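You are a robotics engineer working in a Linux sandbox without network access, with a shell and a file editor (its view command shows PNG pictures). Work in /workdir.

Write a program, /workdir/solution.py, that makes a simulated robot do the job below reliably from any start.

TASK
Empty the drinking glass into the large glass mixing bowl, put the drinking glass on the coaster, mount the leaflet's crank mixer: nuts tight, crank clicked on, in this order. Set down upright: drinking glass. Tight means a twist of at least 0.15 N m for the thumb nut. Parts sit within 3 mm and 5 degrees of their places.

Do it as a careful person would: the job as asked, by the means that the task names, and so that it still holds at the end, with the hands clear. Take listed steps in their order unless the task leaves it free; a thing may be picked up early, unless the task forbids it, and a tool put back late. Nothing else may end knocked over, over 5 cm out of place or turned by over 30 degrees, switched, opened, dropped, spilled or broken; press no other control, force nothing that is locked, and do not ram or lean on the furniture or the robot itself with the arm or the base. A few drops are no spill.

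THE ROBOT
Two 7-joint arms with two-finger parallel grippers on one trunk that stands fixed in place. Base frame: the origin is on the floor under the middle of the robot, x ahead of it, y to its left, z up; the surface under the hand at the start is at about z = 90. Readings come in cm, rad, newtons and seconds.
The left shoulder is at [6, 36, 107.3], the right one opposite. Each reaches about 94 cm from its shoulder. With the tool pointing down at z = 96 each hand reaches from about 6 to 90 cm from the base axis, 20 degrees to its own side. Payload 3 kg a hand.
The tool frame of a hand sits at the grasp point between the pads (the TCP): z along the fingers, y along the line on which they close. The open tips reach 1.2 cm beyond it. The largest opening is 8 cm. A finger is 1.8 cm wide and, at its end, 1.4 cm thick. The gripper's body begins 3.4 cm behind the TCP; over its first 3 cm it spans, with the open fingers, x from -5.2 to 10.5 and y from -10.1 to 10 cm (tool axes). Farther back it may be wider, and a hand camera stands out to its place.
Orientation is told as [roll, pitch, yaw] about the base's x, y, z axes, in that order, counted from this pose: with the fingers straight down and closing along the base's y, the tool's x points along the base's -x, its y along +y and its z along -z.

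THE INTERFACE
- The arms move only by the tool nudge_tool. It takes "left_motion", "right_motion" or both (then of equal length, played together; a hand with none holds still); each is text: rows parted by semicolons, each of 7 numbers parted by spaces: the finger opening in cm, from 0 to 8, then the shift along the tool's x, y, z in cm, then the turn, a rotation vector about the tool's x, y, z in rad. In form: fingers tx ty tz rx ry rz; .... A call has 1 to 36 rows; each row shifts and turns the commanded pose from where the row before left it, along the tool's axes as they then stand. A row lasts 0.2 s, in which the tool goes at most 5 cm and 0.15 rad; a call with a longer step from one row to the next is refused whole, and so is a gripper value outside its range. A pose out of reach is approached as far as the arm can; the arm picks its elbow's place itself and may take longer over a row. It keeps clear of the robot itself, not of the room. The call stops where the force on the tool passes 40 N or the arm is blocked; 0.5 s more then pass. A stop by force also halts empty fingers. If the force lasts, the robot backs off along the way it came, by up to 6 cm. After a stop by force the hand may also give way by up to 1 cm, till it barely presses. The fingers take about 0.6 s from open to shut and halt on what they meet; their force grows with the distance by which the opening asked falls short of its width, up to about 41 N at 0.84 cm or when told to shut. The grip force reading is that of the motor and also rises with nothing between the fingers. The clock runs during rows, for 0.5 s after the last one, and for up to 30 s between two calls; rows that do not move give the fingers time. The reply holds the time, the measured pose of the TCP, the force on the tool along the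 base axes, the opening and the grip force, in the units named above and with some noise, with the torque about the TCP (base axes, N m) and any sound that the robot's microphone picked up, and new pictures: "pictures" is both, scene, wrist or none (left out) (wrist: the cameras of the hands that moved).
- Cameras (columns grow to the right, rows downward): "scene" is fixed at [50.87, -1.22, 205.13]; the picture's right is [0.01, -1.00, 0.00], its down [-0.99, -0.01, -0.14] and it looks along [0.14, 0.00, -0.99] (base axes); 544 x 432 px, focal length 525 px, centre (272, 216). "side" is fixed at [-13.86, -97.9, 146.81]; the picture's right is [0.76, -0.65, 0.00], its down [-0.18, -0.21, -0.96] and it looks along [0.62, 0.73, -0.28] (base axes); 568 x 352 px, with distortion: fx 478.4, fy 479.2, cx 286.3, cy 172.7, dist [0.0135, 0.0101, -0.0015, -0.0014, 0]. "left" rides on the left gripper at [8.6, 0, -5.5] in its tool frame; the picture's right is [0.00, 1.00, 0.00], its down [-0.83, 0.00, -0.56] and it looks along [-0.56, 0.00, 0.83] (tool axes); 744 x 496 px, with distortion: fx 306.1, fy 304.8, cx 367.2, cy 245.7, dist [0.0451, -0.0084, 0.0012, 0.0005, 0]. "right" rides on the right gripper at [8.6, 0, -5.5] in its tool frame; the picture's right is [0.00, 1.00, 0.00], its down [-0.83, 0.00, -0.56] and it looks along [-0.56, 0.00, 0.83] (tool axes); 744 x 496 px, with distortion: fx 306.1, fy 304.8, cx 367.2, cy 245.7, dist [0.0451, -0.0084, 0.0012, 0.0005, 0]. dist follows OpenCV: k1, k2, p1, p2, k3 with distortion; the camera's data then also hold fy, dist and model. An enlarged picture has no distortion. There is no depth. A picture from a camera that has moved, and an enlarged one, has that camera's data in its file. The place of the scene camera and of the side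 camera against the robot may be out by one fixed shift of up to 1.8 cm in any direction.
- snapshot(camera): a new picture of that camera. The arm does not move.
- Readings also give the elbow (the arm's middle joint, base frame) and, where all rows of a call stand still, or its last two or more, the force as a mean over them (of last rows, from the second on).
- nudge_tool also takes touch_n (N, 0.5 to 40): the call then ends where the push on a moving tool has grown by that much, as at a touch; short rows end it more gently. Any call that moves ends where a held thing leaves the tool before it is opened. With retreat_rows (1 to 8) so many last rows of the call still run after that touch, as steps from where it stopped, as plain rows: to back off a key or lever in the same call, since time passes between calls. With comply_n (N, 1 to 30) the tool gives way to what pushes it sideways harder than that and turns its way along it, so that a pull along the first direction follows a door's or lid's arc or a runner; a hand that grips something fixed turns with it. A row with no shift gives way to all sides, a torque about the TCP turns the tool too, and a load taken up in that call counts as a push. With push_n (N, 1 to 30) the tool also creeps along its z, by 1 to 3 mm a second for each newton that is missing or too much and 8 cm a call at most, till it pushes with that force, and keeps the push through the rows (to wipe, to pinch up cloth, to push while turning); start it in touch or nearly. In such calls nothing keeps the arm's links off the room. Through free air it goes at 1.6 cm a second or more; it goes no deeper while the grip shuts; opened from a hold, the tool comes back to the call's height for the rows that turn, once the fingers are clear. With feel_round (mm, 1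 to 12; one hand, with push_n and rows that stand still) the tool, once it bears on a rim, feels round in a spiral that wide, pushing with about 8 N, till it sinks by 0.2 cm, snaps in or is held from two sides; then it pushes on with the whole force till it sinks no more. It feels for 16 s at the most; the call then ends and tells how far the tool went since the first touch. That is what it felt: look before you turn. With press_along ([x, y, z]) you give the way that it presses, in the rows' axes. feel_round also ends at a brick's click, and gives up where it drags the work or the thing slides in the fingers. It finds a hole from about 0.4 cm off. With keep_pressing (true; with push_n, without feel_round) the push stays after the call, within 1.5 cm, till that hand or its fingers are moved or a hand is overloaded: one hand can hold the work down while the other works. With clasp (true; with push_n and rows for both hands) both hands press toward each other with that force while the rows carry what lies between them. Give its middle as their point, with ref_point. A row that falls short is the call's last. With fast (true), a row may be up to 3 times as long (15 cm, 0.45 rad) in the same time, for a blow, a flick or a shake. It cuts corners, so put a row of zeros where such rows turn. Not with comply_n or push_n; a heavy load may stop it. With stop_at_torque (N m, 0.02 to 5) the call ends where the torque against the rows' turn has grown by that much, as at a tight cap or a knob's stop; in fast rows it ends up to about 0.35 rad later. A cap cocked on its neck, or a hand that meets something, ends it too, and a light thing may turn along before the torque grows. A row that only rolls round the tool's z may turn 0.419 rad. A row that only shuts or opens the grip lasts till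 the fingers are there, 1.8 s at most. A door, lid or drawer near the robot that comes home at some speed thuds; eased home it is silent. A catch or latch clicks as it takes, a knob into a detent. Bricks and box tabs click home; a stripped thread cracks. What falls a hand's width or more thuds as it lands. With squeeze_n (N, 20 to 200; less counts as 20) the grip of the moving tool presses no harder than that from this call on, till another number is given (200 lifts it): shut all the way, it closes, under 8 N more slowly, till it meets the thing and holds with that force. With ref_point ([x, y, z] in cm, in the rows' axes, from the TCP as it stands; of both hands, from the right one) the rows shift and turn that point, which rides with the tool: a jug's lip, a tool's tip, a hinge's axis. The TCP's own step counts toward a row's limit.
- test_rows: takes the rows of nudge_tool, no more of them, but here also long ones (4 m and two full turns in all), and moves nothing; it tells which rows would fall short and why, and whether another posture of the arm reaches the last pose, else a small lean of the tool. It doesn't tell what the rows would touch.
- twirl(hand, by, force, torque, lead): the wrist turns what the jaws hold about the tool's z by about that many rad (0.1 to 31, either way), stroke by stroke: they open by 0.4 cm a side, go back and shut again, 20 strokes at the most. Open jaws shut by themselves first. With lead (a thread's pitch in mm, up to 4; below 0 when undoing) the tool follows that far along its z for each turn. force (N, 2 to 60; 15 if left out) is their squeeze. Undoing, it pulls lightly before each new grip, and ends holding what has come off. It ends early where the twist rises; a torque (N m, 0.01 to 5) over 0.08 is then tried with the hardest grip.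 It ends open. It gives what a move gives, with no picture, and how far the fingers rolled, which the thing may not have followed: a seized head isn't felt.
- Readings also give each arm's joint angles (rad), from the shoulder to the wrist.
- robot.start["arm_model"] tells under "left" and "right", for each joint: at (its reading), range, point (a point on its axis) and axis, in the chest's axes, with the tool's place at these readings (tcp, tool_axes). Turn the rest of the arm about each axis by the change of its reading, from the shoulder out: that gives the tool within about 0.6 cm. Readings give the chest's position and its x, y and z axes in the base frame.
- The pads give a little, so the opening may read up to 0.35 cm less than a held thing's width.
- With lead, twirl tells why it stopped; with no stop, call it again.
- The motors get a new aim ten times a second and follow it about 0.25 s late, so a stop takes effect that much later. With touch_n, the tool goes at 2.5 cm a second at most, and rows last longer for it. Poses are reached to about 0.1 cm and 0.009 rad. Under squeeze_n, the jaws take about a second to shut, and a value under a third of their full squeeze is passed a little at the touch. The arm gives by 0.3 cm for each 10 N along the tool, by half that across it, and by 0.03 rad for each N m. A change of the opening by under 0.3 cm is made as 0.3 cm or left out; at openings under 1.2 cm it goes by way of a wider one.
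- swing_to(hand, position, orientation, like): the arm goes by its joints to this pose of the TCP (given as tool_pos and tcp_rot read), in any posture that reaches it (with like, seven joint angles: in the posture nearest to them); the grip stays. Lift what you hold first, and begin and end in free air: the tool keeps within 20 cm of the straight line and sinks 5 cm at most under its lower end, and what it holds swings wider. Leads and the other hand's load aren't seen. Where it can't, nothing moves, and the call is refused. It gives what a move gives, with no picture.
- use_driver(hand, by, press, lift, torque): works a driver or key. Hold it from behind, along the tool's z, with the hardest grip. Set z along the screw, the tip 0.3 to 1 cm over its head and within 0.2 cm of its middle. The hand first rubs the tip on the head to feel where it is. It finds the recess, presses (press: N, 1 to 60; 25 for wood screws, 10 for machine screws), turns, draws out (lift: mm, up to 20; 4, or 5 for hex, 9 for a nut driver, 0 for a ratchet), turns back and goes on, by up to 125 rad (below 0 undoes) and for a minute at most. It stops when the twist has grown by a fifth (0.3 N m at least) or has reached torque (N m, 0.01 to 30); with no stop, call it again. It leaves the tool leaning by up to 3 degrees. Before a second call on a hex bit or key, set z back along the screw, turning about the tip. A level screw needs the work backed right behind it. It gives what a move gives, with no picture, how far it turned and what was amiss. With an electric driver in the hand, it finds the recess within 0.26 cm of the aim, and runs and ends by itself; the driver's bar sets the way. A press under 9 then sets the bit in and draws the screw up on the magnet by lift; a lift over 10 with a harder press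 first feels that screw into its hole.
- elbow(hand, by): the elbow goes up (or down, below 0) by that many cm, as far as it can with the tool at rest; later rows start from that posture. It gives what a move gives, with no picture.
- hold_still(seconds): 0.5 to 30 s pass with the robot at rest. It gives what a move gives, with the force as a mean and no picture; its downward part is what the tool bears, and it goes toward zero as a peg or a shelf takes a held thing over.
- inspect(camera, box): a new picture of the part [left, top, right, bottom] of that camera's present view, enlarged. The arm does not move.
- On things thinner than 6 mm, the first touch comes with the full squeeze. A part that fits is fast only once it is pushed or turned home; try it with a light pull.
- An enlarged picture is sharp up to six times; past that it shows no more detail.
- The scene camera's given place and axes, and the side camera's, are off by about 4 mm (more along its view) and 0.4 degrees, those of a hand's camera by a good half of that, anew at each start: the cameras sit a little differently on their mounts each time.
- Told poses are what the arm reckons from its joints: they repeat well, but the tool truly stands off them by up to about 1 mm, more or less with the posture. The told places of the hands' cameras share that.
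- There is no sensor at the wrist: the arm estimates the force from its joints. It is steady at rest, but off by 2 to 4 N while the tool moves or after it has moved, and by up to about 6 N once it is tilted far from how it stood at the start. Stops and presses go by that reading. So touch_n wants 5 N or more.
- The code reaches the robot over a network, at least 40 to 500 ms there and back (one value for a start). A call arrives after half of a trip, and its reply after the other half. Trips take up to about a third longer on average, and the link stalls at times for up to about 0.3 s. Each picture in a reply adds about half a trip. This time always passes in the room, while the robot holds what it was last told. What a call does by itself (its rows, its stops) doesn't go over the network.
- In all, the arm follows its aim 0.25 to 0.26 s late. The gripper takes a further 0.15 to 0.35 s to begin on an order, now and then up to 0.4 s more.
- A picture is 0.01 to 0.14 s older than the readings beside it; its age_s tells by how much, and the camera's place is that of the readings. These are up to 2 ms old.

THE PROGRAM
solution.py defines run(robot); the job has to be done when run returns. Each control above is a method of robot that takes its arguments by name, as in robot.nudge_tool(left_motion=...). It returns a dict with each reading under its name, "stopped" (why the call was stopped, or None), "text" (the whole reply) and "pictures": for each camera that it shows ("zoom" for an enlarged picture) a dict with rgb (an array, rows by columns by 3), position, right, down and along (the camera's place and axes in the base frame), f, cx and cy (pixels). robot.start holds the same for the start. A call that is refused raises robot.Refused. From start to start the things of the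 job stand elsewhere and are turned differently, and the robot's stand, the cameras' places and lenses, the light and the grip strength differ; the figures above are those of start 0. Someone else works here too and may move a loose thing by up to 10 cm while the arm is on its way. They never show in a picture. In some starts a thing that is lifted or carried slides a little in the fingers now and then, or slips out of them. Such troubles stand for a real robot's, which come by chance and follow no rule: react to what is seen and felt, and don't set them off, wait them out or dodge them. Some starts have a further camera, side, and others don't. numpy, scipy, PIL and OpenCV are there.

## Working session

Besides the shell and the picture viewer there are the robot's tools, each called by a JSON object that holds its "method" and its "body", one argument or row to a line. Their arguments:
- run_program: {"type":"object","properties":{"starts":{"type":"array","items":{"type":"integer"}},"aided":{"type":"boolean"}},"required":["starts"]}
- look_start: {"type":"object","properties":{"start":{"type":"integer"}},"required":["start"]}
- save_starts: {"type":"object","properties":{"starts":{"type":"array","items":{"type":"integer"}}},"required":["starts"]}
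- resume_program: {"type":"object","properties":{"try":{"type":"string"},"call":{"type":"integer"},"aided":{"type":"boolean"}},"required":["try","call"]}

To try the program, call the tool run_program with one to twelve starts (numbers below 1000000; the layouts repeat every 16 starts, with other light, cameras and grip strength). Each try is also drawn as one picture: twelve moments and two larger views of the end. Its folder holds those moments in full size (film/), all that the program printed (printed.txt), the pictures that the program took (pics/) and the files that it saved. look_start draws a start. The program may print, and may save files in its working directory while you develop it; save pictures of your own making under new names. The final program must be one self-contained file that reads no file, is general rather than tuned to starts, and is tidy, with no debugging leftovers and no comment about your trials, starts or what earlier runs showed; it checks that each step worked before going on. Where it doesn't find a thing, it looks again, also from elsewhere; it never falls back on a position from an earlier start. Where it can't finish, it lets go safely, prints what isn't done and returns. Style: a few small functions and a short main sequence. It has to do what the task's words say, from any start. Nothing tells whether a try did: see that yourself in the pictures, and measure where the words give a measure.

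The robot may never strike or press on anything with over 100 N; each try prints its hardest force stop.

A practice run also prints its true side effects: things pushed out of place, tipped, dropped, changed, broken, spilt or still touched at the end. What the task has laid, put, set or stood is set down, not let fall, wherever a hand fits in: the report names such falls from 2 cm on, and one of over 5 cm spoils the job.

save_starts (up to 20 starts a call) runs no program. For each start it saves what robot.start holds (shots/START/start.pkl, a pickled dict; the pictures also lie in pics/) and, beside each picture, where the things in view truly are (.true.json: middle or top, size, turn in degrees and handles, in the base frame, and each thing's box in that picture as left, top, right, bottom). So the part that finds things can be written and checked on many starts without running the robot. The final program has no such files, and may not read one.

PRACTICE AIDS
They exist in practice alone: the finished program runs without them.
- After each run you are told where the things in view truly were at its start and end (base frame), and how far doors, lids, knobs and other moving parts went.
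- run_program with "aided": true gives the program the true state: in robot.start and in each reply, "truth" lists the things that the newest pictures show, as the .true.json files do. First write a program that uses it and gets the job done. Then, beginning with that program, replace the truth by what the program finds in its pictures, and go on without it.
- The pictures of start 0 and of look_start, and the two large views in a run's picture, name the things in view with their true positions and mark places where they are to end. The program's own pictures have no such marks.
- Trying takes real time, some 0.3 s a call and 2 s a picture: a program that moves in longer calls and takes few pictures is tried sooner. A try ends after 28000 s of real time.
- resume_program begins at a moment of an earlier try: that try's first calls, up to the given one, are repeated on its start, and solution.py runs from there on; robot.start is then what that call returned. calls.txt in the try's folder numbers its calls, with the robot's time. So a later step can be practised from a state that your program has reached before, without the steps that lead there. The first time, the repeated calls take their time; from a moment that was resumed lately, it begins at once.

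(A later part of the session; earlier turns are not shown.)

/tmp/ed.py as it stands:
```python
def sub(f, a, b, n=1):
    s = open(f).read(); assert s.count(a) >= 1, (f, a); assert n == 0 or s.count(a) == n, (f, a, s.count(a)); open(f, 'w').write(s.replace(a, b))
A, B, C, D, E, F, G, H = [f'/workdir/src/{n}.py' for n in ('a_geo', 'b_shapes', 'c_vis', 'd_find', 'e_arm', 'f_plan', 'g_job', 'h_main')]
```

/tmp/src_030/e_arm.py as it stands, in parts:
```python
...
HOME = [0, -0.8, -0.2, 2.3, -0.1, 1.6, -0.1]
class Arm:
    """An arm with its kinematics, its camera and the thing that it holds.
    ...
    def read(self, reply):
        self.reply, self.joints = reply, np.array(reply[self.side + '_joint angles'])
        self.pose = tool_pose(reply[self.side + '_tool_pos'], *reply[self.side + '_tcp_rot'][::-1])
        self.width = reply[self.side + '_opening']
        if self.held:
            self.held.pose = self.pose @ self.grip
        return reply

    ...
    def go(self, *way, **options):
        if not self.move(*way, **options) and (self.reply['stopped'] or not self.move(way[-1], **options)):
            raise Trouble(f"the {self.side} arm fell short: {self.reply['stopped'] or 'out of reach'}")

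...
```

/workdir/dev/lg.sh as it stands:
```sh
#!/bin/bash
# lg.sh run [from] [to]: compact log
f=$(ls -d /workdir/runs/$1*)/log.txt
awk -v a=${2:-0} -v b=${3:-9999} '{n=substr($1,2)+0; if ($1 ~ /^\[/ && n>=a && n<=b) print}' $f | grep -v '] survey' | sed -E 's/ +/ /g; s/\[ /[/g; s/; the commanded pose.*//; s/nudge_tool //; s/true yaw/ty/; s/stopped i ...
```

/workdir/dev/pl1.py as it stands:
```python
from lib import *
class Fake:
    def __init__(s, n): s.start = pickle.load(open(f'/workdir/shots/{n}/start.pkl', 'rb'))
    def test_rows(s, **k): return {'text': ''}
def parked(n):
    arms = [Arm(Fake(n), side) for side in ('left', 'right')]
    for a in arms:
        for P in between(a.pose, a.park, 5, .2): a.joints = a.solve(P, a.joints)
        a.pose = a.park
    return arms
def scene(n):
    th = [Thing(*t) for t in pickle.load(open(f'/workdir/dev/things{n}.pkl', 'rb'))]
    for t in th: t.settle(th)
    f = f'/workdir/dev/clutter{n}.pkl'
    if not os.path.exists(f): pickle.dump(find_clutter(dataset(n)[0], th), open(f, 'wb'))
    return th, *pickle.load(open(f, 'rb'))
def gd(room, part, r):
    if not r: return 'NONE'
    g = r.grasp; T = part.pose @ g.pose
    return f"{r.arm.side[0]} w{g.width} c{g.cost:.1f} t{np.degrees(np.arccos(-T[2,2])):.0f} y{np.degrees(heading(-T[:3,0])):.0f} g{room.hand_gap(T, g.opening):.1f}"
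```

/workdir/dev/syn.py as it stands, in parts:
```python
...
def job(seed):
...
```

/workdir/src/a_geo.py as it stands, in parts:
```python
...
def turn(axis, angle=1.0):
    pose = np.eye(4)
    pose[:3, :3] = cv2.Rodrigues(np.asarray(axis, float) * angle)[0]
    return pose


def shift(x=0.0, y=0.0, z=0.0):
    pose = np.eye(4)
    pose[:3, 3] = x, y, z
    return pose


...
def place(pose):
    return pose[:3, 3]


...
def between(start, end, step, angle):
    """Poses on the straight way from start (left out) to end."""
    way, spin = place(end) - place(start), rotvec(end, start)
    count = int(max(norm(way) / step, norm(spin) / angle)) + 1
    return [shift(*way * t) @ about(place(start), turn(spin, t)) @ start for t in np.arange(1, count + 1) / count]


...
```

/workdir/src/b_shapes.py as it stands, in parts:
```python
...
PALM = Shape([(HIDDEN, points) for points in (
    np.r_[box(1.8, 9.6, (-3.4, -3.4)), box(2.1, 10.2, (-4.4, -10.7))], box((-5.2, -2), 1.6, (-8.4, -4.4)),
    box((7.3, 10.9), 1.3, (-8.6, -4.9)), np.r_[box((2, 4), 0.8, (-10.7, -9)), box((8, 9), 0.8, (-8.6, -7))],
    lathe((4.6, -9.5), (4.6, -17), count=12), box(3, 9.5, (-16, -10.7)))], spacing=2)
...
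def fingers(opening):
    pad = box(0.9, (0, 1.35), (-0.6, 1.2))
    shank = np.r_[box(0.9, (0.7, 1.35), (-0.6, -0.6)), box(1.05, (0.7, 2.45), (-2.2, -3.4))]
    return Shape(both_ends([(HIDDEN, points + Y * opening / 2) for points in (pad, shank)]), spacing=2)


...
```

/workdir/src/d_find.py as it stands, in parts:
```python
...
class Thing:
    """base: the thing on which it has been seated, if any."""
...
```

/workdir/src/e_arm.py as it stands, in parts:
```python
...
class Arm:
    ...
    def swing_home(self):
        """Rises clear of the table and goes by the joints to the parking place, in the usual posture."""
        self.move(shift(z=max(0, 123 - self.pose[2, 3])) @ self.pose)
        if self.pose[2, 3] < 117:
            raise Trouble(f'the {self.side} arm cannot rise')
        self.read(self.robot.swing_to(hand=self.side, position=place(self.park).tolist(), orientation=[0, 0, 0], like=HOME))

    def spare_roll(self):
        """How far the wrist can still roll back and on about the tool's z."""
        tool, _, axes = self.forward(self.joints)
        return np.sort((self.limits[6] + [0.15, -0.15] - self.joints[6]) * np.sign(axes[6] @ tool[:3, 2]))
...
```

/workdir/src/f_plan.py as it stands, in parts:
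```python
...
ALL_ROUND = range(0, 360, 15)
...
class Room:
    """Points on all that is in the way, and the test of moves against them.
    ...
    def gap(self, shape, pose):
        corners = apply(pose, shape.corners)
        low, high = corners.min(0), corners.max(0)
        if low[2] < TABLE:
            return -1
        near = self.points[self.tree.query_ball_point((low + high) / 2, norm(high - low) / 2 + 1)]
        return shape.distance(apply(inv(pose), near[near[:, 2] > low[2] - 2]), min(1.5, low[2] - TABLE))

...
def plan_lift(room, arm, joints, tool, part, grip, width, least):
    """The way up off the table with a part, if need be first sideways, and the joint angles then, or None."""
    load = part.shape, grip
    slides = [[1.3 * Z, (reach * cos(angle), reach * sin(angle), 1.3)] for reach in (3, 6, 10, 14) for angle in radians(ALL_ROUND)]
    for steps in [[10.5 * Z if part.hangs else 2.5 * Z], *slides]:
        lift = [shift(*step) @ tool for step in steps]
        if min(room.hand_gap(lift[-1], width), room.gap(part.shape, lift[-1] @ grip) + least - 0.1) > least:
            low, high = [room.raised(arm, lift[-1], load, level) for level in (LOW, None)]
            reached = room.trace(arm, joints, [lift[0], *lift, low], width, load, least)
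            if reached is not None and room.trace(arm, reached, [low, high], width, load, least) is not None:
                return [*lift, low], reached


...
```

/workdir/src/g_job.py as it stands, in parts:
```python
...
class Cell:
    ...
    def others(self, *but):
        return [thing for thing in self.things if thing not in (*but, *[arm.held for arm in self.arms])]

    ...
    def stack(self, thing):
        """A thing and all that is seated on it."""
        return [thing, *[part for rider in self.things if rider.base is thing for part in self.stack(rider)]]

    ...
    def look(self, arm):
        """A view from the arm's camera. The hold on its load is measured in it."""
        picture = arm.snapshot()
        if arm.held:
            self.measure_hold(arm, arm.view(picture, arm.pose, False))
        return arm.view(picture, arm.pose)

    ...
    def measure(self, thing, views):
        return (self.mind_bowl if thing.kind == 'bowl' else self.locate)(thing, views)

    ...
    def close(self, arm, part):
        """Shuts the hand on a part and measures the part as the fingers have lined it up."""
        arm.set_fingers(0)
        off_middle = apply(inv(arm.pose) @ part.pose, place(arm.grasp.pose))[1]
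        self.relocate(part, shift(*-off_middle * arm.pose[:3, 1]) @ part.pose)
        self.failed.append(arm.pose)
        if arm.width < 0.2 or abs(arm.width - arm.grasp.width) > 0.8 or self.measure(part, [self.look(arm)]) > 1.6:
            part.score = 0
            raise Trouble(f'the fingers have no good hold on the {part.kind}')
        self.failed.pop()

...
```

View /workdir/pics/m.png

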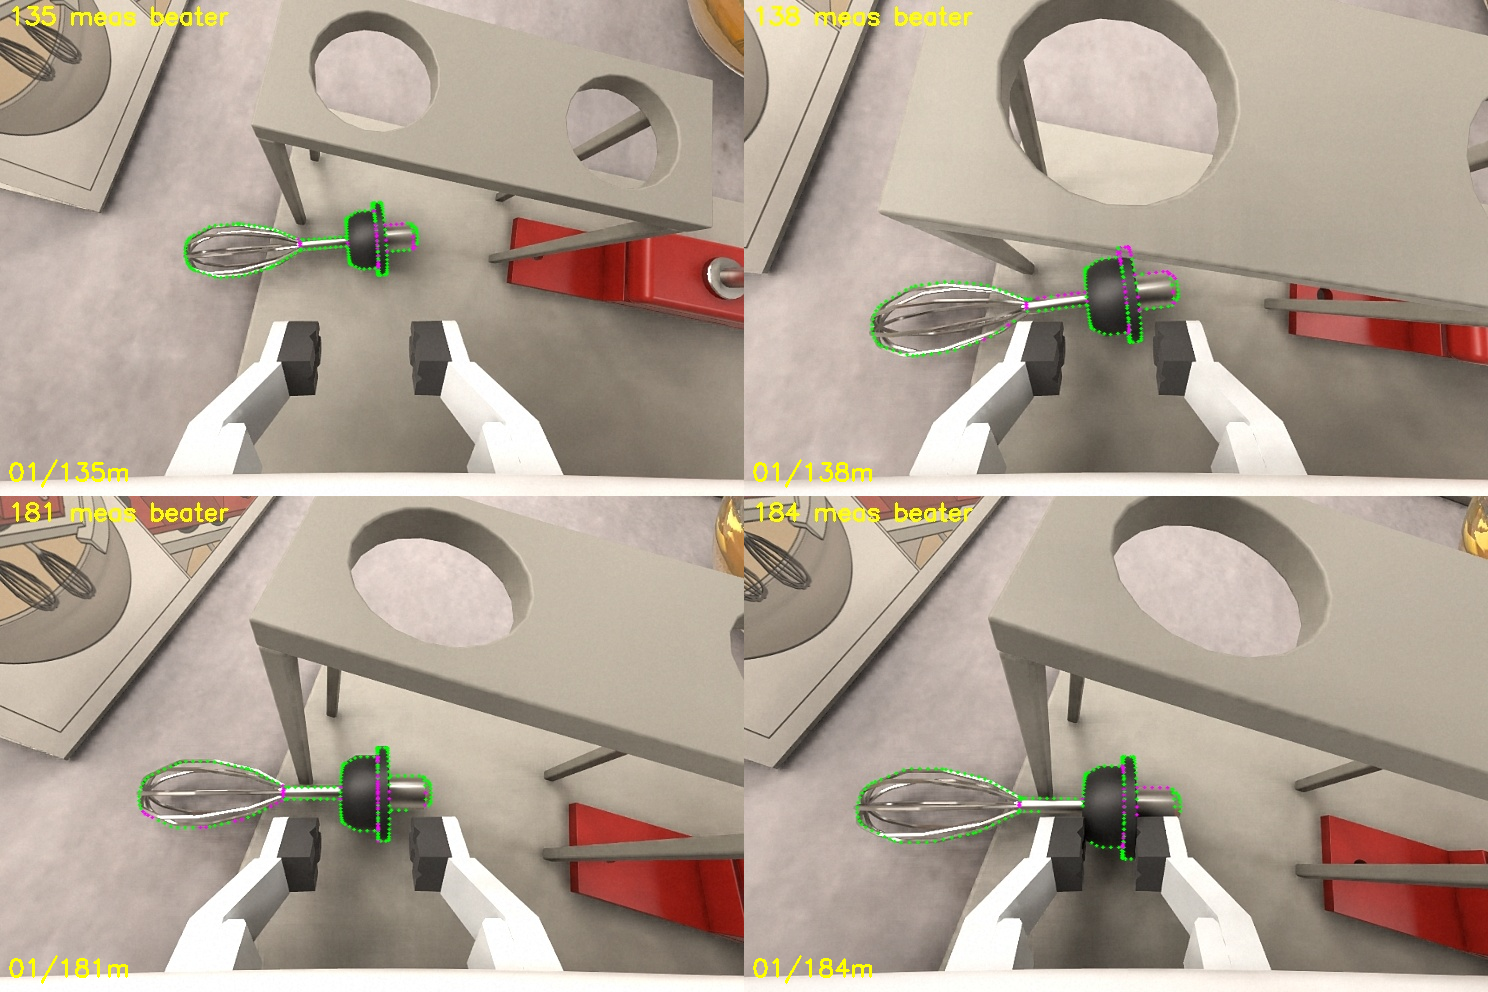

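```bash
cd /workdir; sed -n 60,140p dev/syn.py; cat dev/lib.py | head -50; grep -h "survey" runs/033_start101/log.txt | cut -c1-330
```

```text
    n, *rest = layout(seed); c = Cell(Fake(n)); c.arms = parked(n); c.things, c.clutter, c.places = rest
    for a in c.arms: a.home = a.joints
    c.robot.hold_still = lambda **k: None
    for a in c.arms: a.read = lambda r: None
    return c
Arm.send, Arm.reaches, Arm.swing_home = send, reaches, swing_home
Cell.look = lambda c, arm: None
Cell.measure = lambda *a: 0
def survey(c):
    c.planned = None; c.make_way()
    places = np.array(list(product(range(35, 58, 2), range(-32, 33, 2))))
    space = cKDTree(np.vstack([c.clutter, *[apply(t.pose, t.shape.cloud) for t in c.others()]])[:, :2]).query(places)[0]; c.places = places[space > min(9, space.max() - 1)]
Cell.survey = survey
Thing.refit = lambda t, *a, **k: (t.pose, 1)
def run_down(arm, nut, gearbox): nut.pose = shift(z=gearbox.at[2] + .4 - nut.at[2]) @ nut.pose; return True
G['run_down'] = run_down
_take = Cell.take
def take(c, part, plan):
    OUT.append(part.kind[:2] + ('' if plan.grasp.use == MOUNT else '*' if plan.push is None else '>'))
    try:
        arm = _take(c, part, plan)
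        if part.kind in os.environ.get('KINDS', 'beater nut crank bridge gearbox') and c.drops < 3 and part.kind not in c.dropped and c.rng.random() < DROP: drop(c, arm, part)
        return arm
    finally:
        if plan.push is not None: part.pose = shift(*plan.push * [1, 1, 0]) @ part.pose
Cell.take = take
DROP = float(os.environ.get('DROP', 0))
RESTS = {'beater': [turn(Y, 1.48)], 'nut': [turn(Y, a) for a in (pi, pi, .78, pi / 2)], 'crank': [shift(), turn(X, 1.43), turn(X, -1.43)], 'bridge': [turn(X, 2.5), turn(X, -2.5)], 'gearbox': [turn(X, pi / 2), turn(X, -pi / 2), turn(Y, pi + .42)]}
def lay(c, t, pose):
    mats = [m for m in c.things if m.kind in MATS]; t.pose = pose
    if any((abs(apply(inv(m.pose), apply(pose, t.shape.corners))[:, :2]) < m.shape.corners.max(0)[:2]).all(1).any() for m in mats): t.pose = shift(z=.8) @ pose
def drop(c, arm, part):
    c.dropped.append(part.kind); c.drops += 1; arm.held = None; at = part.middle[:2]; rest = RESTS[part.kind][c.rng.integers(len(RESTS[part.kind]))]
    for k in range(500):
        lay(c, part, shift(*at + c.rng.normal(0, 4 + k / 50, 2), TABLE) @ resting(part.kind, turn(Z, c.rng.uniform(-pi, pi) * (.3 if part.kind == 'bridge' else 1)) @ rest))
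        pts = apply(part.pose, part.shape.cloud); oth = np.vstack([c.clutter] + [(lambda p: p[p[:, 2] > 90.9] if t.kind in MATS else p)(apply(t.pose, t.shape.cloud)) for t in c.others(part)])
        if cKDTree(oth).query(pts)[0].min() > .6 and pts[:, 0].min() > 31 and all(norm(pts[:, :2] - t.at[:2], axis=1).min() > 7 for t in c.things if 'bowl' in t.kind): break
    if part.kind == 'beater': part.settle([])
    raise Trouble('dropped %d t%.0f' % (c.drops, np.degrees(np.arccos(np.clip(part.pose[2, 2], -1, 1)))))
_put = Cell.put
def put(c, arm):
    part = arm.held; _put(c, arm)
    if part.kind == 'nut' and part.at[2] < 95 and part.pose[2, 2] > .95: part.pose = shift(*part.middle[:2], TABLE)
    if part.kind in BARS and part.at[2] < 99 and part.pose[2, 2] < .99:
        roll = np.arctan2(part.pose[2, 1], part.pose[2, 2]); OUT.append('r%.0f' % np.degrees(roll)); roll = 0 if abs(roll) < 1 else np.sign(roll) * (2.5 if part.kind == 'bridge' else pi / 2)
        part.pose = shift(*part.middle[:2], TABLE) @ resting(part.kind, turn(Z, heading(part.pose[:3, 0])) @ turn(X, roll)); raise Trouble('toppled')
Cell.put = put
def job(seed):
    global OUT
    OUT = []; c = new_cell(seed); t0 = time.time(); c.drops = 0; c.dropped = []; c.rng = np.random.default_rng(abs(seed))
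    for name, step, *d in STEPS:
        errs = []
        for tries in range(9):
            try:
                if tries: c.let_go(); c.survey()
                if step is centre:
                    c.overview(); h = c.all(d[0])[0]; a = c.reach_for(h, from_above(c.arms, h)); c.close(a, h); c.release(a, h)
                else: step(c, *d)
                break
            except Exception as e:
                errs.append(str(e) if isinstance(e, Trouble) else ' '.join(traceback.format_exc()[-130:].split())); OUT.append('[' + errs[-1] + ']')
                if errs.count(errs[-1]) >= 3 or not isinstance(e, Trouble): tries = 8; break
        else: tries = 8
        if tries == 8: OUT.append('FAIL ' + name); break
    print(seed, ' '.join(OUT), '%.0fs' % (time.time() - t0), flush=True)
    return c
if __name__ == '__main__':
    for seed in eval(sys.argv[1]): job(seed)
import glob, json, os, sys, time, pickle
SRC = ''.join(open(f).read() for f in sorted(glob.glob(os.environ.get('SRCDIR', '/workdir/src') + '/[a-z]_*.py')))
exec(compile(SRC, 'solution', 'exec'))
np.set_printoptions(precision=3, suppress=True, linewidth=200)
def load(path):
    path = path.replace('.png', '').replace('.json', '')
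    p = json.load(open(path + '.json'))
    p = {k: (np.array(v, float) if isinstance(v, list) else v) for k, v in p.items()}
    p['rgb'] = cv2.imread(path + '.png')[:, :, ::-1].copy()
    return p
def save(name, *ims, cols=None):
    cols = cols or len(ims)
    ims = [np.dstack([i] * 3) if i.ndim == 2 else i for i in ims]
    rows = [ims[i:i + cols] for i in range(0, len(ims), cols)]
    out = []
    for r in rows:
        h = max(i.shape[0] for i in r)
        out.append(np.hstack([np.pad(i, ((0, h - i.shape[0]), (0, 0), (0, 0))) for i in r]))
    w = max(i.shape[1] for i in out)
    cv2.imwrite('/workdir/pics/' + name + '.png', np.vstack([np.pad(i, ((0, 0), (0, w - i.shape[1]), (0, 0))) for i in out])[:, :, ::-1].astype(np.uint8))
def rundir(s): return glob.glob(f'/workdir/runs/00[56]_start{s}')[0]
def truth(s): return json.load(open(rundir(s) + '/truth.json'))
def rgb_of(view): return (np.exp(view.image) - 16).clip(0, 255).astype(np.uint8)
def overlay(view, items, k=1, im=None, spread=0.06, crop=None, hidden=False):
    if im is None: im = cv2.resize(rgb_of(view), None, fx=k, fy=k, interpolation=cv2.INTER_CUBIC)
    allp = []
    for shape, pose in items:
        m = match_edges(shape, pose, view, spread)
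        if hidden:
            for u in (view.project(apply(pose, shape.cloud)) + .5) * k - .5: cv2.circle(im, tuple((u * 16).astype(int)), 10, (0, 200, 255), -1, cv2.LINE_AA, 4)
        if not len(m): continue
        uv = (view.project(m[:, :3]) + .5) * k - .5; allp.append(uv)
        for u, r in zip(uv, m):
            ok = r[7] * np.exp(-.5 * (r[6] / max(spread, .08)) ** 2) > .4
            cv2.circle(im, tuple((u * 16).astype(int)), 14, (0, 255, 0) if ok else (255, 0, 255), -1, cv2.LINE_AA, 4)
    if crop and allp:
        u = np.vstack(allp); a = np.maximum(u.min(0) - crop, 0).astype(int); b = (u.max(0) + crop).astype(int)
        im = im[a[1]:b[1], a[0]:b[0]]
    return im
def fitto(im, w, h):
    k = min(w / im.shape[1], h / im.shape[0]); im = cv2.resize(im, None, fx=k, fy=k, interpolation=cv2.INTER_AREA)[:h, :w]
    return np.pad(im, ((0, h - im.shape[0]), (0, w - im.shape[1]), (0, 0)))
def mount_of(pic, tool):
    return inv(tool) @ View(pic).camera
def describe(T):
    return f"{place(T).round(2)} yaw {np.degrees(heading(T[:3,0])):.1f} z {T[:3,2].round(3)}"
CAM = np.eye(4); CAM[:3] = np.transpose([[0, 1, 0], unit(np.array([-0.827, 0, -0.562])), unit(np.array([-0.562, 0, 0.827])), [8.555, 0, -5.405]])
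def tool_of(pic): return View(pic).camera @ inv(CAM)
def calib(pics, B=np.eye(4)):
    V = [View(p, B @ inv(tool_of(p))) for p in pics]
[28] survey side bowl:0.76@[ 64. -47.] bowl:0.64@[53. -1.] side bowl:0.44@[ 94. -43.] leaflet:0.53@[101.   2.] mixer board:0.53@[67. 26.] crank board:0.54@[ 57. -23.] bridge:0.73@[64. 31.] gearbox:0.65@[61. 21.] coaster:0.63@[ 80. -33.] glass:0.54@[ 82. -16.] nut:0.69@[ 53. -27.] nut:0.65@[ 53. -20.] crank:0.61@[ 57. -24.] beate
[171] survey side bowl:0.76@[ 64. -47.] bowl:0.64@[53. -1.] side bowl:0.44@[ 94. -43.] leaflet:0.53@[101.   2.] mixer board:0.53@[67. 26.] crank board:0.54@[ 57. -23.] bridge:0.73@[53. -1.] gearbox:0.65@[61. 21.] coaster:0.63@[ 80. -33.] glass:0.54@[ 80. -33.] nut:0.69@[ 53. -27.] nut:0.65@[ 53. -20.] crank:0.61@[ 57. -24.] beat
[214] survey side bowl:0.76@[ 64. -47.] bowl:0.64@[53. -1.] side bowl:0.44@[ 94. -43.] leaflet:0.53@[101.   2.] mixer board:0.53@[67. 26.] crank board:0.54@[ 57. -23.] bridge:0.73@[53. -1.] gearbox:0.65@[61. 21.] coaster:0.63@[ 80. -33.] glass:0.54@[ 80. -33.] nut:0.69@[ 53. -27.] nut:0.65@[ 53. -20.] crank:0.61@[ 57. -24.] beat
[243] survey side bowl:0.76@[ 64. -47.] bowl:0.64@[53. -1.] side bowl:0.44@[ 94. -43.] leaflet:0.53@[101.   2.] mixer board:0.53@[67. 26.] crank board:0.54@[ 57. -23.] bridge:0.73@[53. -1.] gearbox:0.65@[61. 21.] coaster:0.63@[ 80. -33.] glass:0.54@[ 80. -33.] nut:0.69@[ 53. -27.] nut:0.65@[ 53. -20.] crank:0.61@[ 57. -24.] beat
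[272] survey side bowl:0.76@[ 64. -47.] bowl:0.64@[53. -1.] side bowl:0.44@[ 94. -43.] leaflet:0.53@[101.   2.] mixer board:0.53@[67. 26.] crank board:0.54@[ 57. -23.] bridge:0.73@[53. -1.] gearbox:0.65@[61. 21.] coaster:0.63@[ 80. -33.] glass:0.54@[ 80. -33.] nut:0.69@[ 53. -27.] nut:0.65@[ 53. -20.] crank:0.61@[ 57. -24.] beat
```

```bash
cd /workdir; for s in 96 97 98 99 100 102 103 104 105 106 107; do echo -n "$s: "; grep -E "lowered False" runs/033_start$s/log.txt | cut -d' ' -f1 | tr '\n' ' '; echo; done; echo; grep -B7 -A3 "TROUBLE" runs/033_start97/log.txt | sed 's/np.float64//g; s/  */ /g' | cut -c1-200
```

```text
96: [386] 
97: 
98: 
99: [368] [380] [392] [404] [416] [428] [440] [452] [464] 
100: 
102: 
103: 
104: 
105: [363] [375] 
106: [412] 
107: [93] [101] [311] [321] [361] 

[227] ==== step 5 slide_back clock 367.9 real 2026
[227] ==== step 6 mount gearbox clock 367.9 real 2026
[230] planned in 0 s
[230] approach gearbox left w 1 use 2 [56.21 36. 95.5 ] lean 0 yaw -30 None
[233] meas gearbox [0.7] n1 moved 0.22 at [56. 36. 93.15] yaw -0.4 tilt 0.0 ERR [ 0.1 -0. 0.05] true yaw 0.0 tilt 0
[236] meas gearbox [0.41, 0.41, 0.41, 0.41, 0.41, 0.41, 0.41] n2 moved 0.05 at [56. 36. 93.15] yaw -0.4 tilt 0.0 ERR [-0.7 -8.4 0.05] true yaw -5.0 tilt 0
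[237] at [56.03 35.99 95.47] lean 0 yaw -30 q [ 0.43 0.03 -0.44 2.37 0.02 0.74 -0.55]
[238] TROUBLE in close the fingers have no good hold on the gearbox [0.41, 0.41, 0.41, 0.41, 0.41, 0.41, 0.41]
[238] PRINT the fingers have no good hold on the gearbox
[238] LETGO
[269] survey side bowl:0.73@[ 59. -32.] bowl:0.58@[59. 15.] side bowl:0.49@[ 89. -28.] leaflet:0.60@[94. 17.] mixer board:0.57@[63. 41.] crank board:0.61@[53. -9.] bridge:0.66@[59. 15.] coaster:0.63@[
--
[272] approach gearbox left w 4 use 2 [56.95 44.4 92.9 ] lean 0 yaw -5 None
[275] meas gearbox [0.68] n1 moved 0.18 at [56.81 44.38 93.15] yaw -4.9 tilt 0.0 ERR [ 0.11 -0.02 0.05] true yaw -5.0 tilt 0
[278] meas gearbox [0.63] n2 moved 0.08 at [56.79 44.41 93.15] yaw -4.8 tilt 0.0 ERR [0.09 0.01 0.05] true yaw -5.0 tilt 0
[279] at [56.79 44.4 92.89] lean 0 yaw -5 q [ 0.76 0.19 -0.93 2.33 0.23 0.71 -0.41]
[281] meas gearbox [0.67] n1 moved 0.07 at [56.74 44.41 93.15] yaw -4.9 tilt 0.0 ERR [ 0.04 0.01 -0.05] true yaw -5.0 tilt 0
[281] closed 4.03 28.2
[282] nudge_tool left {} [56.77, 44.4, 98.62] F [0.7, -0.4, -0.2] op 2.05 ['stopped in row 4 (left hand): the held thing left the tool; the commanded pose is now the measured o']
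[282] TROUBLE in go the left arm fell short: stopped in row 4 (left hand): the held thing left the tool; the commanded pose is now the measured one [0.67]
[282] PRINT the left arm fell short: stopped in row 4 (left hand): the held thing left the tool; the commanded pose is now the measured one
[282] LETGO
[310] survey side bowl:0.73@[ 59. -32.] bowl:0.58@[59. 15.] side bowl:0.49@[ 89. -28.] leaflet:0.60@[94. 17.] mixer board:0.57@[63. 41.] crank board:0.61@[53. -9.] bridge:0.66@[59. 15.] coaster:0.63@[
```

```bash
cd /workdir; grep -B4 -A6 "found no way" runs/033_start106/log.txt | sed 's/np.float64//g; s/  */ /g' | cut -c1-200; echo; n=$(grep -n "does not go home" runs/033_start99/log.txt | head -1 | cut -d: -f1); sed -n "$((n-75)),$((n+3))p" runs/033_start99/log.txt | grep -vE "^\[[0-9]+\] +(lower nut)" | sed 's/np.float64//g; s/  */ /g' | cut -c1-170 | head -48
```

```text
 ~~~~~~~~~~~~^^
Refused: it found no way there; nothing moved

[273] PRINT it found no way there; nothing moved
[273] LETGO
[291] swing left
[303] survey side bowl:0.83@[ 64. -41.] bowl:0.52@[66. -2.] side bowl:0.39@[ 94. -38.] leaflet:0.57@[101. 6.] mixer board:0.56@[68. 31.] bridge:0.66@[66. -2.] gearbox:0.65@[61. 26.] coaster:0.61@[ 80.
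[306] planned in 0 s
[306] approach beater right w 1.4 use 2 [40.56 -5.73 92.35] lean 31 yaw 93 None
[309] meas beater [0.68] n1 moved 0.28 at [40.18 -0.13 91.51] yaw -86.9 tilt 86.4 ERR [-0.02 -0.13 -0.09] true yaw 4.0 tilt 86

[367] nudge_tool left {'touch_n': 6} [75.18, 13.25, 105.46] F [0.4, 1.8, 0.9] op 2.62 ["stopped in row 9 (left hand): TOUCH; the commanded pose now lies on the row's line
[368] held nut [0.5, 0.53, 0.71] 0.71 slid 0.14 w 2.62 at [ 75.24 13.24 104.73] yaw -0.9 tilt 0.6 ERR [ 0.04 0.04 -0.07] true yaw -86.0 tilt 1
[368] lowered False off [ 0.05 -0.08 0.9 ] dist 0.92 q [-0.11 0.69 0.64 1.24 -0.41 1.33 0.5 ]
[371] held nut [0.7, 0.7, 0.7] 0.7 slid 0.01 w 2.62 at [ 75.2 16.83 105.92] yaw -0.9 tilt 0.3 ERR [ 0.1 0.03 -0.08] true yaw -86.0 tilt 0
[373] held nut [0.57, 0.67, 0.68] 0.68 slid 0.08 w 2.62 at [ 75.21 9.9 106.08] yaw -0.7 tilt 0.0 ERR [ 0.11 0.1 -0.12] true yaw -86.0 tilt 0
[375] held nut [0.27, 0.51, 0.69] 0.69 slid 0.24 w 2.62 at [ 75.2 13.28 106.11] yaw -0.9 tilt 0.2 ERR [ 0.1 -0.02 -0.09] true yaw -86.0 tilt 1
[375] meas bridge [0.73] n3 moved 0.01 at [ 75.07 5.13 101.65] yaw -90.8 tilt 0.0 ERR [0.07 0.03 0.05] true yaw -91.0 tilt 0
[379] nudge_tool left {'touch_n': 6} [75.02, 13.27, 105.52] F [0.9, 0.3, 1.0] op 2.62 ["stopped in row 8 (left hand): TOUCH; the commanded pose now lies on the row's line
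[380] held nut [0.35, 0.55, 0.72] 0.72 slid 0.16 w 2.62 at [ 75.1 13.27 104.76] yaw -0.7 tilt 0.3 ERR [ 0.1 -0.03 -0.04] true yaw -86.0 tilt 0
[380] lowered False off [-0.09 -0.06 0.93] dist 0.94 q [-0.09 0.68 0.61 1.24 -0.38 1.33 0.48]
[383] held nut [0.69, 0.7, 0.7] 0.7 slid 0.01 w 2.62 at [ 75.28 16.77 106. ] yaw -0.7 tilt 0.3 ERR [ 0.08 -0.03 -0.1 ] true yaw -86.0 tilt 1
[385] held nut [0.6, 0.7, 0.71] 0.71 slid 0.08 w 2.62 at [ 75.11 9.94 106.15] yaw -0.6 tilt 0.1 ERR [ 0.11 -0.06 -0.05] true yaw -86.0 tilt 1
[387] held nut [0.49, 0.57, 0.7] 0.7 slid 0.16 w 2.62 at [ 75.18 13.39 106. ] yaw -0.9 tilt 0.3 ERR [ 0.08 -0.01 -0.1 ] true yaw -86.0 tilt 0
[387] meas bridge [0.72] n3 moved 0.09 at [ 75.03 5.11 101.65] yaw -90.6 tilt 0.0 ERR [0.03 0.01 0.05] true yaw -91.0 tilt 0
[391] nudge_tool left {'touch_n': 6} [75.16, 13.2, 105.54] F [0.1, 0.0, 2.6] op 2.62 ["stopped in row 8 (left hand): TOUCH; the commanded pose now lies on the row's line,
[392] held nut [0.5, 0.5, 0.71] 0.71 slid 0.15 w 2.62 at [ 75.27 13.2 104.76] yaw -0.4 tilt 0.3 ERR [ 0.17 -0. -0.04] true yaw -86.0 tilt 1
[392] lowered False off [ 0.15 -0.12 0.93] dist 0.95 q [-0.07 0.67 0.58 1.24 -0.35 1.32 0.48]
[395] held nut [0.72, 0.71, 0.71] 0.72 slid 0.01 w 2.62 at [ 75.14 16.78 106.02] yaw -0.5 tilt 0.3 ERR [ 0.14 -0.02 -0.08] true yaw -86.0 tilt 0
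[397] held nut [0.62, 0.63, 0.67] 0.67 slid 0.01 w 2.62 at [ 75.09 9.76 105.98] yaw -0.9 tilt 0.4 ERR [ 0.19 0.06 -0.12] true yaw -86.0 tilt 0
[399] held nut [0.49, 0.48, 0.69] 0.69 slid 0.19 w 2.62 at [ 75.06 13.25 106.1 ] yaw -0.6 tilt 0.3 ERR [ 0.06 -0.05 -0.1 ] true yaw -86.0 tilt 1
[399] meas bridge [0.71] n3 moved 0.03 at [ 75.05 5.13 101.65] yaw -90.7 tilt 0.0 ERR [0.05 0.03 0.05] true yaw -91.0 tilt 0
[403] nudge_tool left {'touch_n': 6} [75.03, 13.28, 105.4] F [0.7, 0.6, 0.0] op 2.62 ["stopped in row 9 (left hand): TOUCH; the commanded pose now lies on the row's line,
[404] held nut [0.46, 0.47, 0.7] 0.7 slid 0.17 w 2.62 at [ 75.15 13.3 104.64] yaw -0.9 tilt 0.4 ERR [ 0.15 -0. -0.06] true yaw -86.0 tilt 1
[404] lowered False off [ 0.02 -0.03 0.81] dist 0.82 q [-0.06 0.66 0.55 1.25 -0.34 1.31 0.47]
[407] held nut [0.64, 0.7, 0.7] 0.7 slid 0.07 w 2.62 at [ 75.22 16.76 106.01] yaw -0.9 tilt 0.4 ERR [ 0.12 0.06 -0.09] true yaw -86.0 tilt 1
[409] held nut [0.64, 0.66, 0.69] 0.69 slid 0.03 w 2.62 at [ 75.07 9.88 105.98] yaw -0.7 tilt 0.2 ERR [ 0.17 0.08 -0.12] true yaw -86.0 tilt 0
[411] held nut [0.7, 0.71, 0.71] 0.71 slid 0.02 w 2.62 at [ 75.18 13.26 106.08] yaw -0.6 tilt 0.3 ERR [ 0.18 -0.04 -0.12] true yaw -86.0 tilt 1
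[411] meas bridge [0.71] n3 moved 0.09 at [ 75.01 5.1 101.65] yaw -90.4 tilt 0.0 ERR [0.01 0. 0.05] true yaw -90.0 tilt 0
[415] nudge_tool left {'touch_n': 6} [74.92, 13.18, 105.58] F [1.5, 0.8, 0.9] op 2.62 ["stopped in row 8 (left hand): TOUCH; the commanded pose now lies on the row's line
[416] held nut [0.7, 0.71, 0.71] 0.71 slid 0.01 w 2.62 at [ 75.04 13.18 104.79] yaw -0.3 tilt 0.1 ERR [ 0.14 -0.02 -0.11] true yaw -85.0 tilt 0
[416] lowered False off [-0.03 -0.12 0.96] dist 0.97 q [-0.03 0.65 0.52 1.25 -0.32 1.32 0.47]
[419] held nut [0.69, 0.7, 0.71] 0.71 slid 0.01 w 2.62 at [ 75.07 16.77 106.07] yaw -0.7 tilt 0.2 ERR [ 0.17 -0.03 -0.03] true yaw -86.0 tilt 0
[421] held nut [0.52, 0.63, 0.69] 0.69 slid 0.12 w 2.62 at [ 75.03 9.79 105.95] yaw -0.6 tilt 0.1 ERR [ 0.13 -0.01 -0.15] true yaw -85.0 tilt 0
[423] held nut [0.63, 0.68, 0.72] 0.72 slid 0.06 w 2.62 at [ 75.06 13.26 106.09] yaw -0.2 tilt 0.0 ERR [ 0.16 -0.04 -0.11] true yaw -85.0 tilt 0
[423] meas bridge [0.73] n3 moved 0.05 at [ 75.03 5.14 101.65] yaw -90.5 tilt 0.0 ERR [0.03 0.04 0.05] true yaw -90.0 tilt 0
[427] nudge_tool left {'touch_n': 6} [74.83, 13.58, 105.65] F [0.4, 0.4, 0.7] op 2.62 ["stopped in row 8 (left hand): TOUCH; the commanded pose now lies on the row's line
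[428] held nut [0.65, 0.66, 0.7] 0.7 slid 0.01 w 2.62 at [ 74.89 13.51 104.87] yaw -0.6 tilt 0.2 ERR [ 0.09 -0.09 -0.03] true yaw -86.0 tilt 0
[428] lowered False off [-0.21 0.18 1.04] dist 1.08 q [-0.03 0.64 0.5 1.26 -0.3 1.31 0.45]
[431] held nut [0.69, 0.69, 0.71] 0.71 slid 0.01 w 2.62 at [ 75.12 16.91 106.1 ] yaw -0.1 tilt 0.2 ERR [ 0.12 0.01 -0.1 ] true yaw -85.0 tilt 0
[433] held nut [0.68, 0.68, 0.68] 0.68 slid 0.01 w 2.62 at [ 75.04 9.86 105.95] yaw -0.4 tilt 0.2 ERR [ 0.14 0.06 -0.05] true yaw -86.0 tilt 0
[435] held nut [0.56, 0.57, 0.7] 0.7 slid 0.12 w 2.62 at [ 75.1 13.35 106.06] yaw -0.6 tilt 0.3 ERR [ 0.1 0.05 -0.04] true yaw -86.0 tilt 0
[435] meas bridge [0.73] n3 moved 0.05 at [ 75. 5.12 101.65] yaw -90.5 tilt 0.0 ERR [0. 0.02 0.05] true yaw -90.0 tilt 0
[439] nudge_tool left {'touch_n': 6} [74.83, 12.99, 105.63] F [0.7, 0.4, 0.5] op 2.62 ["stopped in row 8 (left hand): TOUCH; the commanded pose now lies on the row's line
[440] held nut [0.68, 0.7, 0.71] 0.71 slid 0.01 w 2.62 at [ 74.9 13.04 104.87] yaw -0.5 tilt 0.3 ERR [ 0.1 0.04 -0.13] true yaw -86.0 tilt 1
[440] lowered False off [-0.17 -0.28 1.04] dist 1.10 q [-0. 0.63 0.47 1.26 -0.28 1.3 0.45]
[443] held nut [0.64, 0.66, 0.71] 0.71 slid 0.09 w 2.62 at [ 75.13 16.82 106.04] yaw -0.5 tilt 0.2 ERR [ 0.13 0.02 -0.06] true yaw -85.0 tilt 0
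[445] held nut [0.66, 0.67, 0.68] 0.68 slid 0.01 w 2.62 at [ 75. 9.85 105.99] yaw -0.3 tilt 0.2 ERR [ 0.2 0.05 -0.11] true yaw -85.0 tilt 0
[447] held nut [0.69, 0.71, 0.72] 0.72 slid 0.04 w 2.62 at [ 75.16 13.15 106.01] yaw -0.9 tilt 0.4 ERR [ 0.16 0.05 -0.09] true yaw -86.0 tilt 0
```

```bash
cd /workdir; W=170 dev/lg.sh 033_start106 205 310 | grep -vE "meas|held|^ " | head -30; sed -n '268,275p' runs/033_start106/calls.txt; grep -A12 "CRASH" runs/033_start106/log.txt | grep -E "in [a-z_]+$" | sed 's/.*, in //' | tr '\n' ' '; echo; W=170 dev/lg.sh 033_start107 125 335 | grep -vE "meas bridge" | cut -c1-170 | grep -E "TROUBLE|approach|lowered|TOUCH|left the" | head -30
```

```text
[207] minded bowl [0.31]
[208] at [62.35 -2.75 99.61] lean 8 yaw -45 q [-0.06 0.4 0.64 1.86 -0.27 0.84 1.49]
[210] dragged [-4.5 -7.79 0. ] [-4.43 -7.44 -0. ] w 0.43 [4.5, 3.8, 1.6]
[210] LETGO
[213] PRINT the bowl had to be slid away from the beater
[213] LETGO
[247] planned in 9 s
[247] approach beater left w 3.7 use 1 [80.35 17.54 92.51] lean 6 yaw 79 None
[254] at [80.28 17.73 92.11] lean 9 yaw 80 q [0.67 1. -0.69 1.09 0.43 1.22 1.49]
[256] closed 3.63 34.1
[260] lower beater on table [41.01 -3.76 92.23] lean 2 yaw 80
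[267] lowered True off [-0.03 -0. -0.19] dist 0.21 q [2.11 0.57 -1.28 2.24 0.69 0.87 1.79]
[270] put done
[273] CRASH Traceback (most recent call last):
[273] PRINT it found no way there; nothing moved
[273] LETGO
[291] swing left
[306] planned in 0 s
[306] approach beater right w 1.4 use 2 [40.56 -5.73 92.35] lean 31 yaw 93 None
268 523.7 s nudge_tool
269 525.0 s nudge_tool
270 525.3 s snapshot
271 526.8 s test_rows
272 531.3 s nudge_tool
273 532.3 s nudge_tool
274 534.3 s hold_still
275 535.7 s nudge_tool
attempt mount fetch g 
[125] left {} [76.11, 19.52, 111.62] F [0.4, 0.2, -1.1] op 0.0 ['r 5: the held thing left the tool
[125] TROUBLE in go the left arm fell short: r 5: the held thing left the tool
[125] PRINT the left arm fell short: r 5: the held thing left the tool
[156] approach beater left w 1.4 use 2 [76.08 19.5 103.15] lean 1 yaw 13 None
[182] lowered True off [0.01 0.05 -0.02] dist 0.10 q [0.57 0.59 -0.11 1.31 0.05 1.23 0.72]
[189] approach beater left w 3.7 use 1 [86.75 26.42 92.81] lean 16 yaw 103 None
[192] TROUBLE in locate the beater is not where it was [0.23, 0.26, 0.27, 0.19, 0.2, 0.24, 0.25, 0.14, 0.16]
[224] approach beater left w 3.7 use 1 [88.84 26.95 92.53] lean 25 yaw -71 None
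[246] lowered True off [0.03 -0.04 -0.19] dist 0.21 q [1.8 -0.65 -1.7 2.7 -1.4 0.15 0.29]
[254] approach beater left w 1.4 use 2 [45.81 13.1 92.35] lean 31 yaw 120 None
[280] left [69.89, -2.24, 103.32] F [0.0, 0.2, 0.5] op 1.27 ["r 17: TOUCH
[281] lowered True off [0.07 -0. 0.03] dist 0.10 q [-1.68 -0.73 2.11 1.79 -0.53 0.38 -1.69]
[289] approach gearbox left w 1 use 2 [63.08 21.04 95.5 ] lean 0 yaw -15 None
[310] left [70.23, 0.05, 108.4] F [1.5, 2.4, -1.3] op 0.92 ["r 9: TOUCH
[311] lowered False off [0.01 -0.26 1.64] dist 1.94 q [0.32 0.65 0.29 1.11 -0.17 1.4 -1.22]
[320] left [70.24, 0.14, 108.37] F [0.5, 0.5, -1.7] op 0.92 ["r 11: TOUCH
[321] lowered False off [-0.02 0.12 1.6 ] dist 1.63 q [0.34 0.68 0.29 1.06 -0.19 1.45 -1.23]
[331] lowered True off [-0.08 0.05 -0.14] dist 0.41 q [0.33 0.67 0.29 1.12 -0.19 1.39 -1.22]
```

```bash
cd /workdir; cat > /tmp/e3.py <<'EOF'
exec(open('/tmp/ed.py').read())
sub(F, '''    slides = [[1.3 * Z, (reach * cos(angle), reach * sin(angle), 1.3)] for reach in (3, 6, 10, 14) for angle in radians(ALL_ROUND)]
''', '''    slides = [[(side * cos(angle), side * sin(angle), 1.3) for side in (0.6, reach)]
              for reach, angle in product((3, 6, 10, 14), radians(ALL_ROUND))]
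''')
sub(G, '''        if arm.width < 0.2 or abs(arm.width - arm.grasp.width) > 0.8 or self.measure(part, [self.look(arm)]) > 1.6:
''', '''        play = 4 if part.kind == 'beater' else 1.6
        if arm.width < 0.2 or abs(arm.width - arm.grasp.width) > 0.8 or self.measure(part, [self.look(arm)]) > play:
''')
sub(E, '''        self.read(self.robot.swing_to(hand=self.side, position=place(self.park).tolist(), orientation=[0, 0, 0], like=HOME))
''', '''        try:
            self.read(self.robot.swing_to(hand=self.side, position=place(self.park).tolist(), orientation=[0, 0, 0], like=HOME))
        except self.robot.Refused:
            self.go(self.park)
''')
EOF
python /tmp/e3.py
cat > dev/audit.py <<'EOF'
"""syn with a check of every fast row against all things."""
from syn import *
import syn, inspect
_send = syn.send
CELL_ = [None]
_new = syn.new_cell
def new_cell(seed):
    CELL_[0] = _new(seed); return CELL_[0]
syn.new_cell = new_cell
def send(arm, rows, **o):
    c = CELL_[0]; pose = arm.pose; worst = {}
    if not o and any(norm(r) > 0 for r in rows):
        where = '/'.join(f.function for f in inspect.stack()[2:6] if f.function not in ('go', 'move', 'take', 'put') or 1)
        rooms = [(t, Room([t, Thing('nut', shift(0, 0, 90))], np.zeros((0, 3)))) for t in c.others()]
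        for r in rows:
            nxt = pose @ shift(*r[:3]) @ turn(r[3:])
            for p in between(pose, nxt, 1, .08):
                for t, room in rooms:
                    if norm(t.middle - place(p)) > 40: continue
                    g = min(room.gap(PALM, p), room.gap(fingers(round(arm.width, 1)), p), room.gap(arm.held.shape, p @ arm.grip) + .2 if arm.held and place(p @ arm.grip)[2] > 96 else 9)
                    if -1 != g < .12 and g < worst.get(t.kind, 9): worst[t.kind] = g
            pose = nxt
        if worst: syn.OUT.append('{%s %s}' % (where, ','.join('%s %.2f' % kv for kv in worst.items())))
    return _send(arm, rows, **o)
Arm.send = send
for seed in eval(sys.argv[1]): syn.job(seed)
EOF
cd dev; export OMP_NUM_THREADS=1; (SRCDIR=/tmp/src_030 timeout 500 python audit.py "[-8,-5]" > /tmp/a0.txt 2>&1 &) ; timeout 500 python audit.py "[-8,-5]" 2>&1 | cut -c1-900; cut -c1-900 /tmp/a0.txt
```

```text
-8 gl [ution", line 1329, in locate File "solution", line 1329, in <genexpr> AttributeError: 'NoneType' object has no attribute 'sees'] FAIL set the bridge on the bowl 2s
-5 gl [ution", line 1329, in locate File "solution", line 1329, in <genexpr> AttributeError: 'NoneType' object has no attribute 'sees'] FAIL set the bridge on the bowl 1s
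```

```bash
cd /workdir/dev; sed -i 's/^Cell.measure = lambda \*a: 0/Cell.measure = Cell.locate = lambda *a: 0/' syn.py; export OMP_NUM_THREADS=1; cat /tmp/a0.txt | cut -c1-900; timeout 550 python audit.py "[-8,-5]" 2>&1 | cut -c1-900; cut -c1-900 /tmp/a0.txt
```

```text
-8 gl br be be ge nu nu cr* cr 23s
-5 gl br be be* be ge nu nu cr* cr* cr 11s
-8 gl br be be ge nu nu {go/approach/reach_for/screw gearbox -0.35} cr* cr 24s
-5 gl br be be* be ge nu nu cr* cr* cr 11s
```

```bash
cd /workdir/dev; export OMP_NUM_THREADS=1; (timeout 420 python audit.py "range(-16,0)" > /tmp/a1.txt 2>&1 &) ; DROP=0.25 timeout 420 python audit.py "range(200,220)" > /tmp/a2.txt 2>&1; cut -c1-400 /tmp/a1.txt; cut -c1-500 /tmp/a2.txt
```

```text
-16 gl br be* be be* be ge nu nu cr* cr 22s
-15 gl br be* be be* be ge nu nu cr 13s
-14 gl br be be* be ge nu nu cr* cr 9s
-13 gl br be* be be* be ge nu nu cr* cr 11s
-12 gl br be be ge nu nu cr* cr 7s
-11 gl br be be* be ge nu nu cr* cr 12s
-10 gl br be be* be ge nu nu cr* cr 9s
-9 gl br be [the bowl had to be slid away from the beater] be* be ge nu nu cr 16s
-8 gl br be be ge nu nu cr* cr 7s
-7 gl br be {go/take/take/fetch mixer board -0.38} be* be ge nu nu cr 7s
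-6 gl br be* be [the bowl had to be slid away from the beater] be* be ge nu nu cr* cr 18s
-5 gl br be be* be ge nu nu cr* cr* cr 8s
-4 gl br be be ge nu nu cr* cr 9s
-3 gl br be be* be ge nu nu cr 16s
-2 gl br be be ge nu nu cr* cr 12s
-1 gl br be be* be ge nu nu cr 11s
200 gl br be [the bowl had to be slid away from the beater] be* [dropped 1 t85] be* be ge nu nu [dropped 2 t45] nu cr* [dropped 3 t0] cr* cr 29s
201 gl br be* be [the bowl had to be slid away from the beater] be ge nu nu [dropped 1 t45] nu cr* cr [dropped 2 t82] cr* cr 12s
202 gl br [the bowl had to be slid away from the beater] be be* be ge nu nu cr* cr [dropped 1 t82] cr* cr 24s
203 gl br be be [dropped 1 t85] be* be ge nu [dropped 2 t180] nu nu* nu* nu cr* cr 13s
204 gl br* br [the bowl had to be slid away from the beater] be be* [dropped 1 t85] be* be ge nu nu cr* cr [dropped 2 t82] cr* cr 23s
205 gl br be [dropped 1 t85] be* be [no hand can get at the beater] [no hand can get at the beater] [no hand can get at the beater] FAIL hang the second beater 18s
206 gl br be be ge nu nu [dropped 1 t180] nu* nu* nu cr* cr 10s
207 gl br be* be be* be ge nu nu cr* cr* cr 12s
208 gl br be* be [dropped 1 t85] be [the bowl had to be slid away from the beater] be ge nu nu cr* [dropped 2 t0] cr 16s
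209 gl br be* be [the bowl had to be slid away from the beater] be [dropped 1 t85] be* be ge nu [dropped 2 t180] nu nu* nu* nu cr* cr* cr 24s
210 gl br be* be [the bowl had to be slid away from the beater] be* be [dropped 1 t85] be ge nu nu cr* cr* cr 24s
211 gl br be be* [dropped 1 t85] be ge nu nu [dropped 2 t90] nu* nu cr* cr 14s
212 gl br be* be [the bowl had to be slid away from the beater] be* be [dropped 1 t85] be ge [dropped 2 t90] ge* ge nu nu [dropped 3 t45] nu cr* cr 24s
213 gl br be* be be* be ge nu nu [dropped 1 t45] nu cr* cr* cr 13s
214 gl br [dropped 1 t143] br* r40 [toppled] br be be* be [dropped 2 t85] be ge nu nu cr* cr* cr [dropped 3 t82] cr* cr 16s
215 gl br be [dropped 1 t85] be [the bowl had to be slid away from the beater] be ge nu nu cr* cr [dropped 2 t82] cr* cr 12s
216 gl br be be* be ge nu nu cr* cr [dropped 1 t0] cr* cr 14s
217 gl br be* be be* be ge nu nu cr* cr* [dropped 1 t0] cr 13s
218 gl br be [the bowl had to be slid away from the beater] be* be ge [dropped 1 t90] ge* ge nu nu cr* cr 10s
219 gl br be* be [the bowl had to be slid away from the beater] be* be [dropped 1 t85] be ge nu nu cr* [dropped 2 t82] [no hand can get at the crank] [no hand can get at the crank] [no hand can get at the crank] FAIL click the crank on 26s
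```

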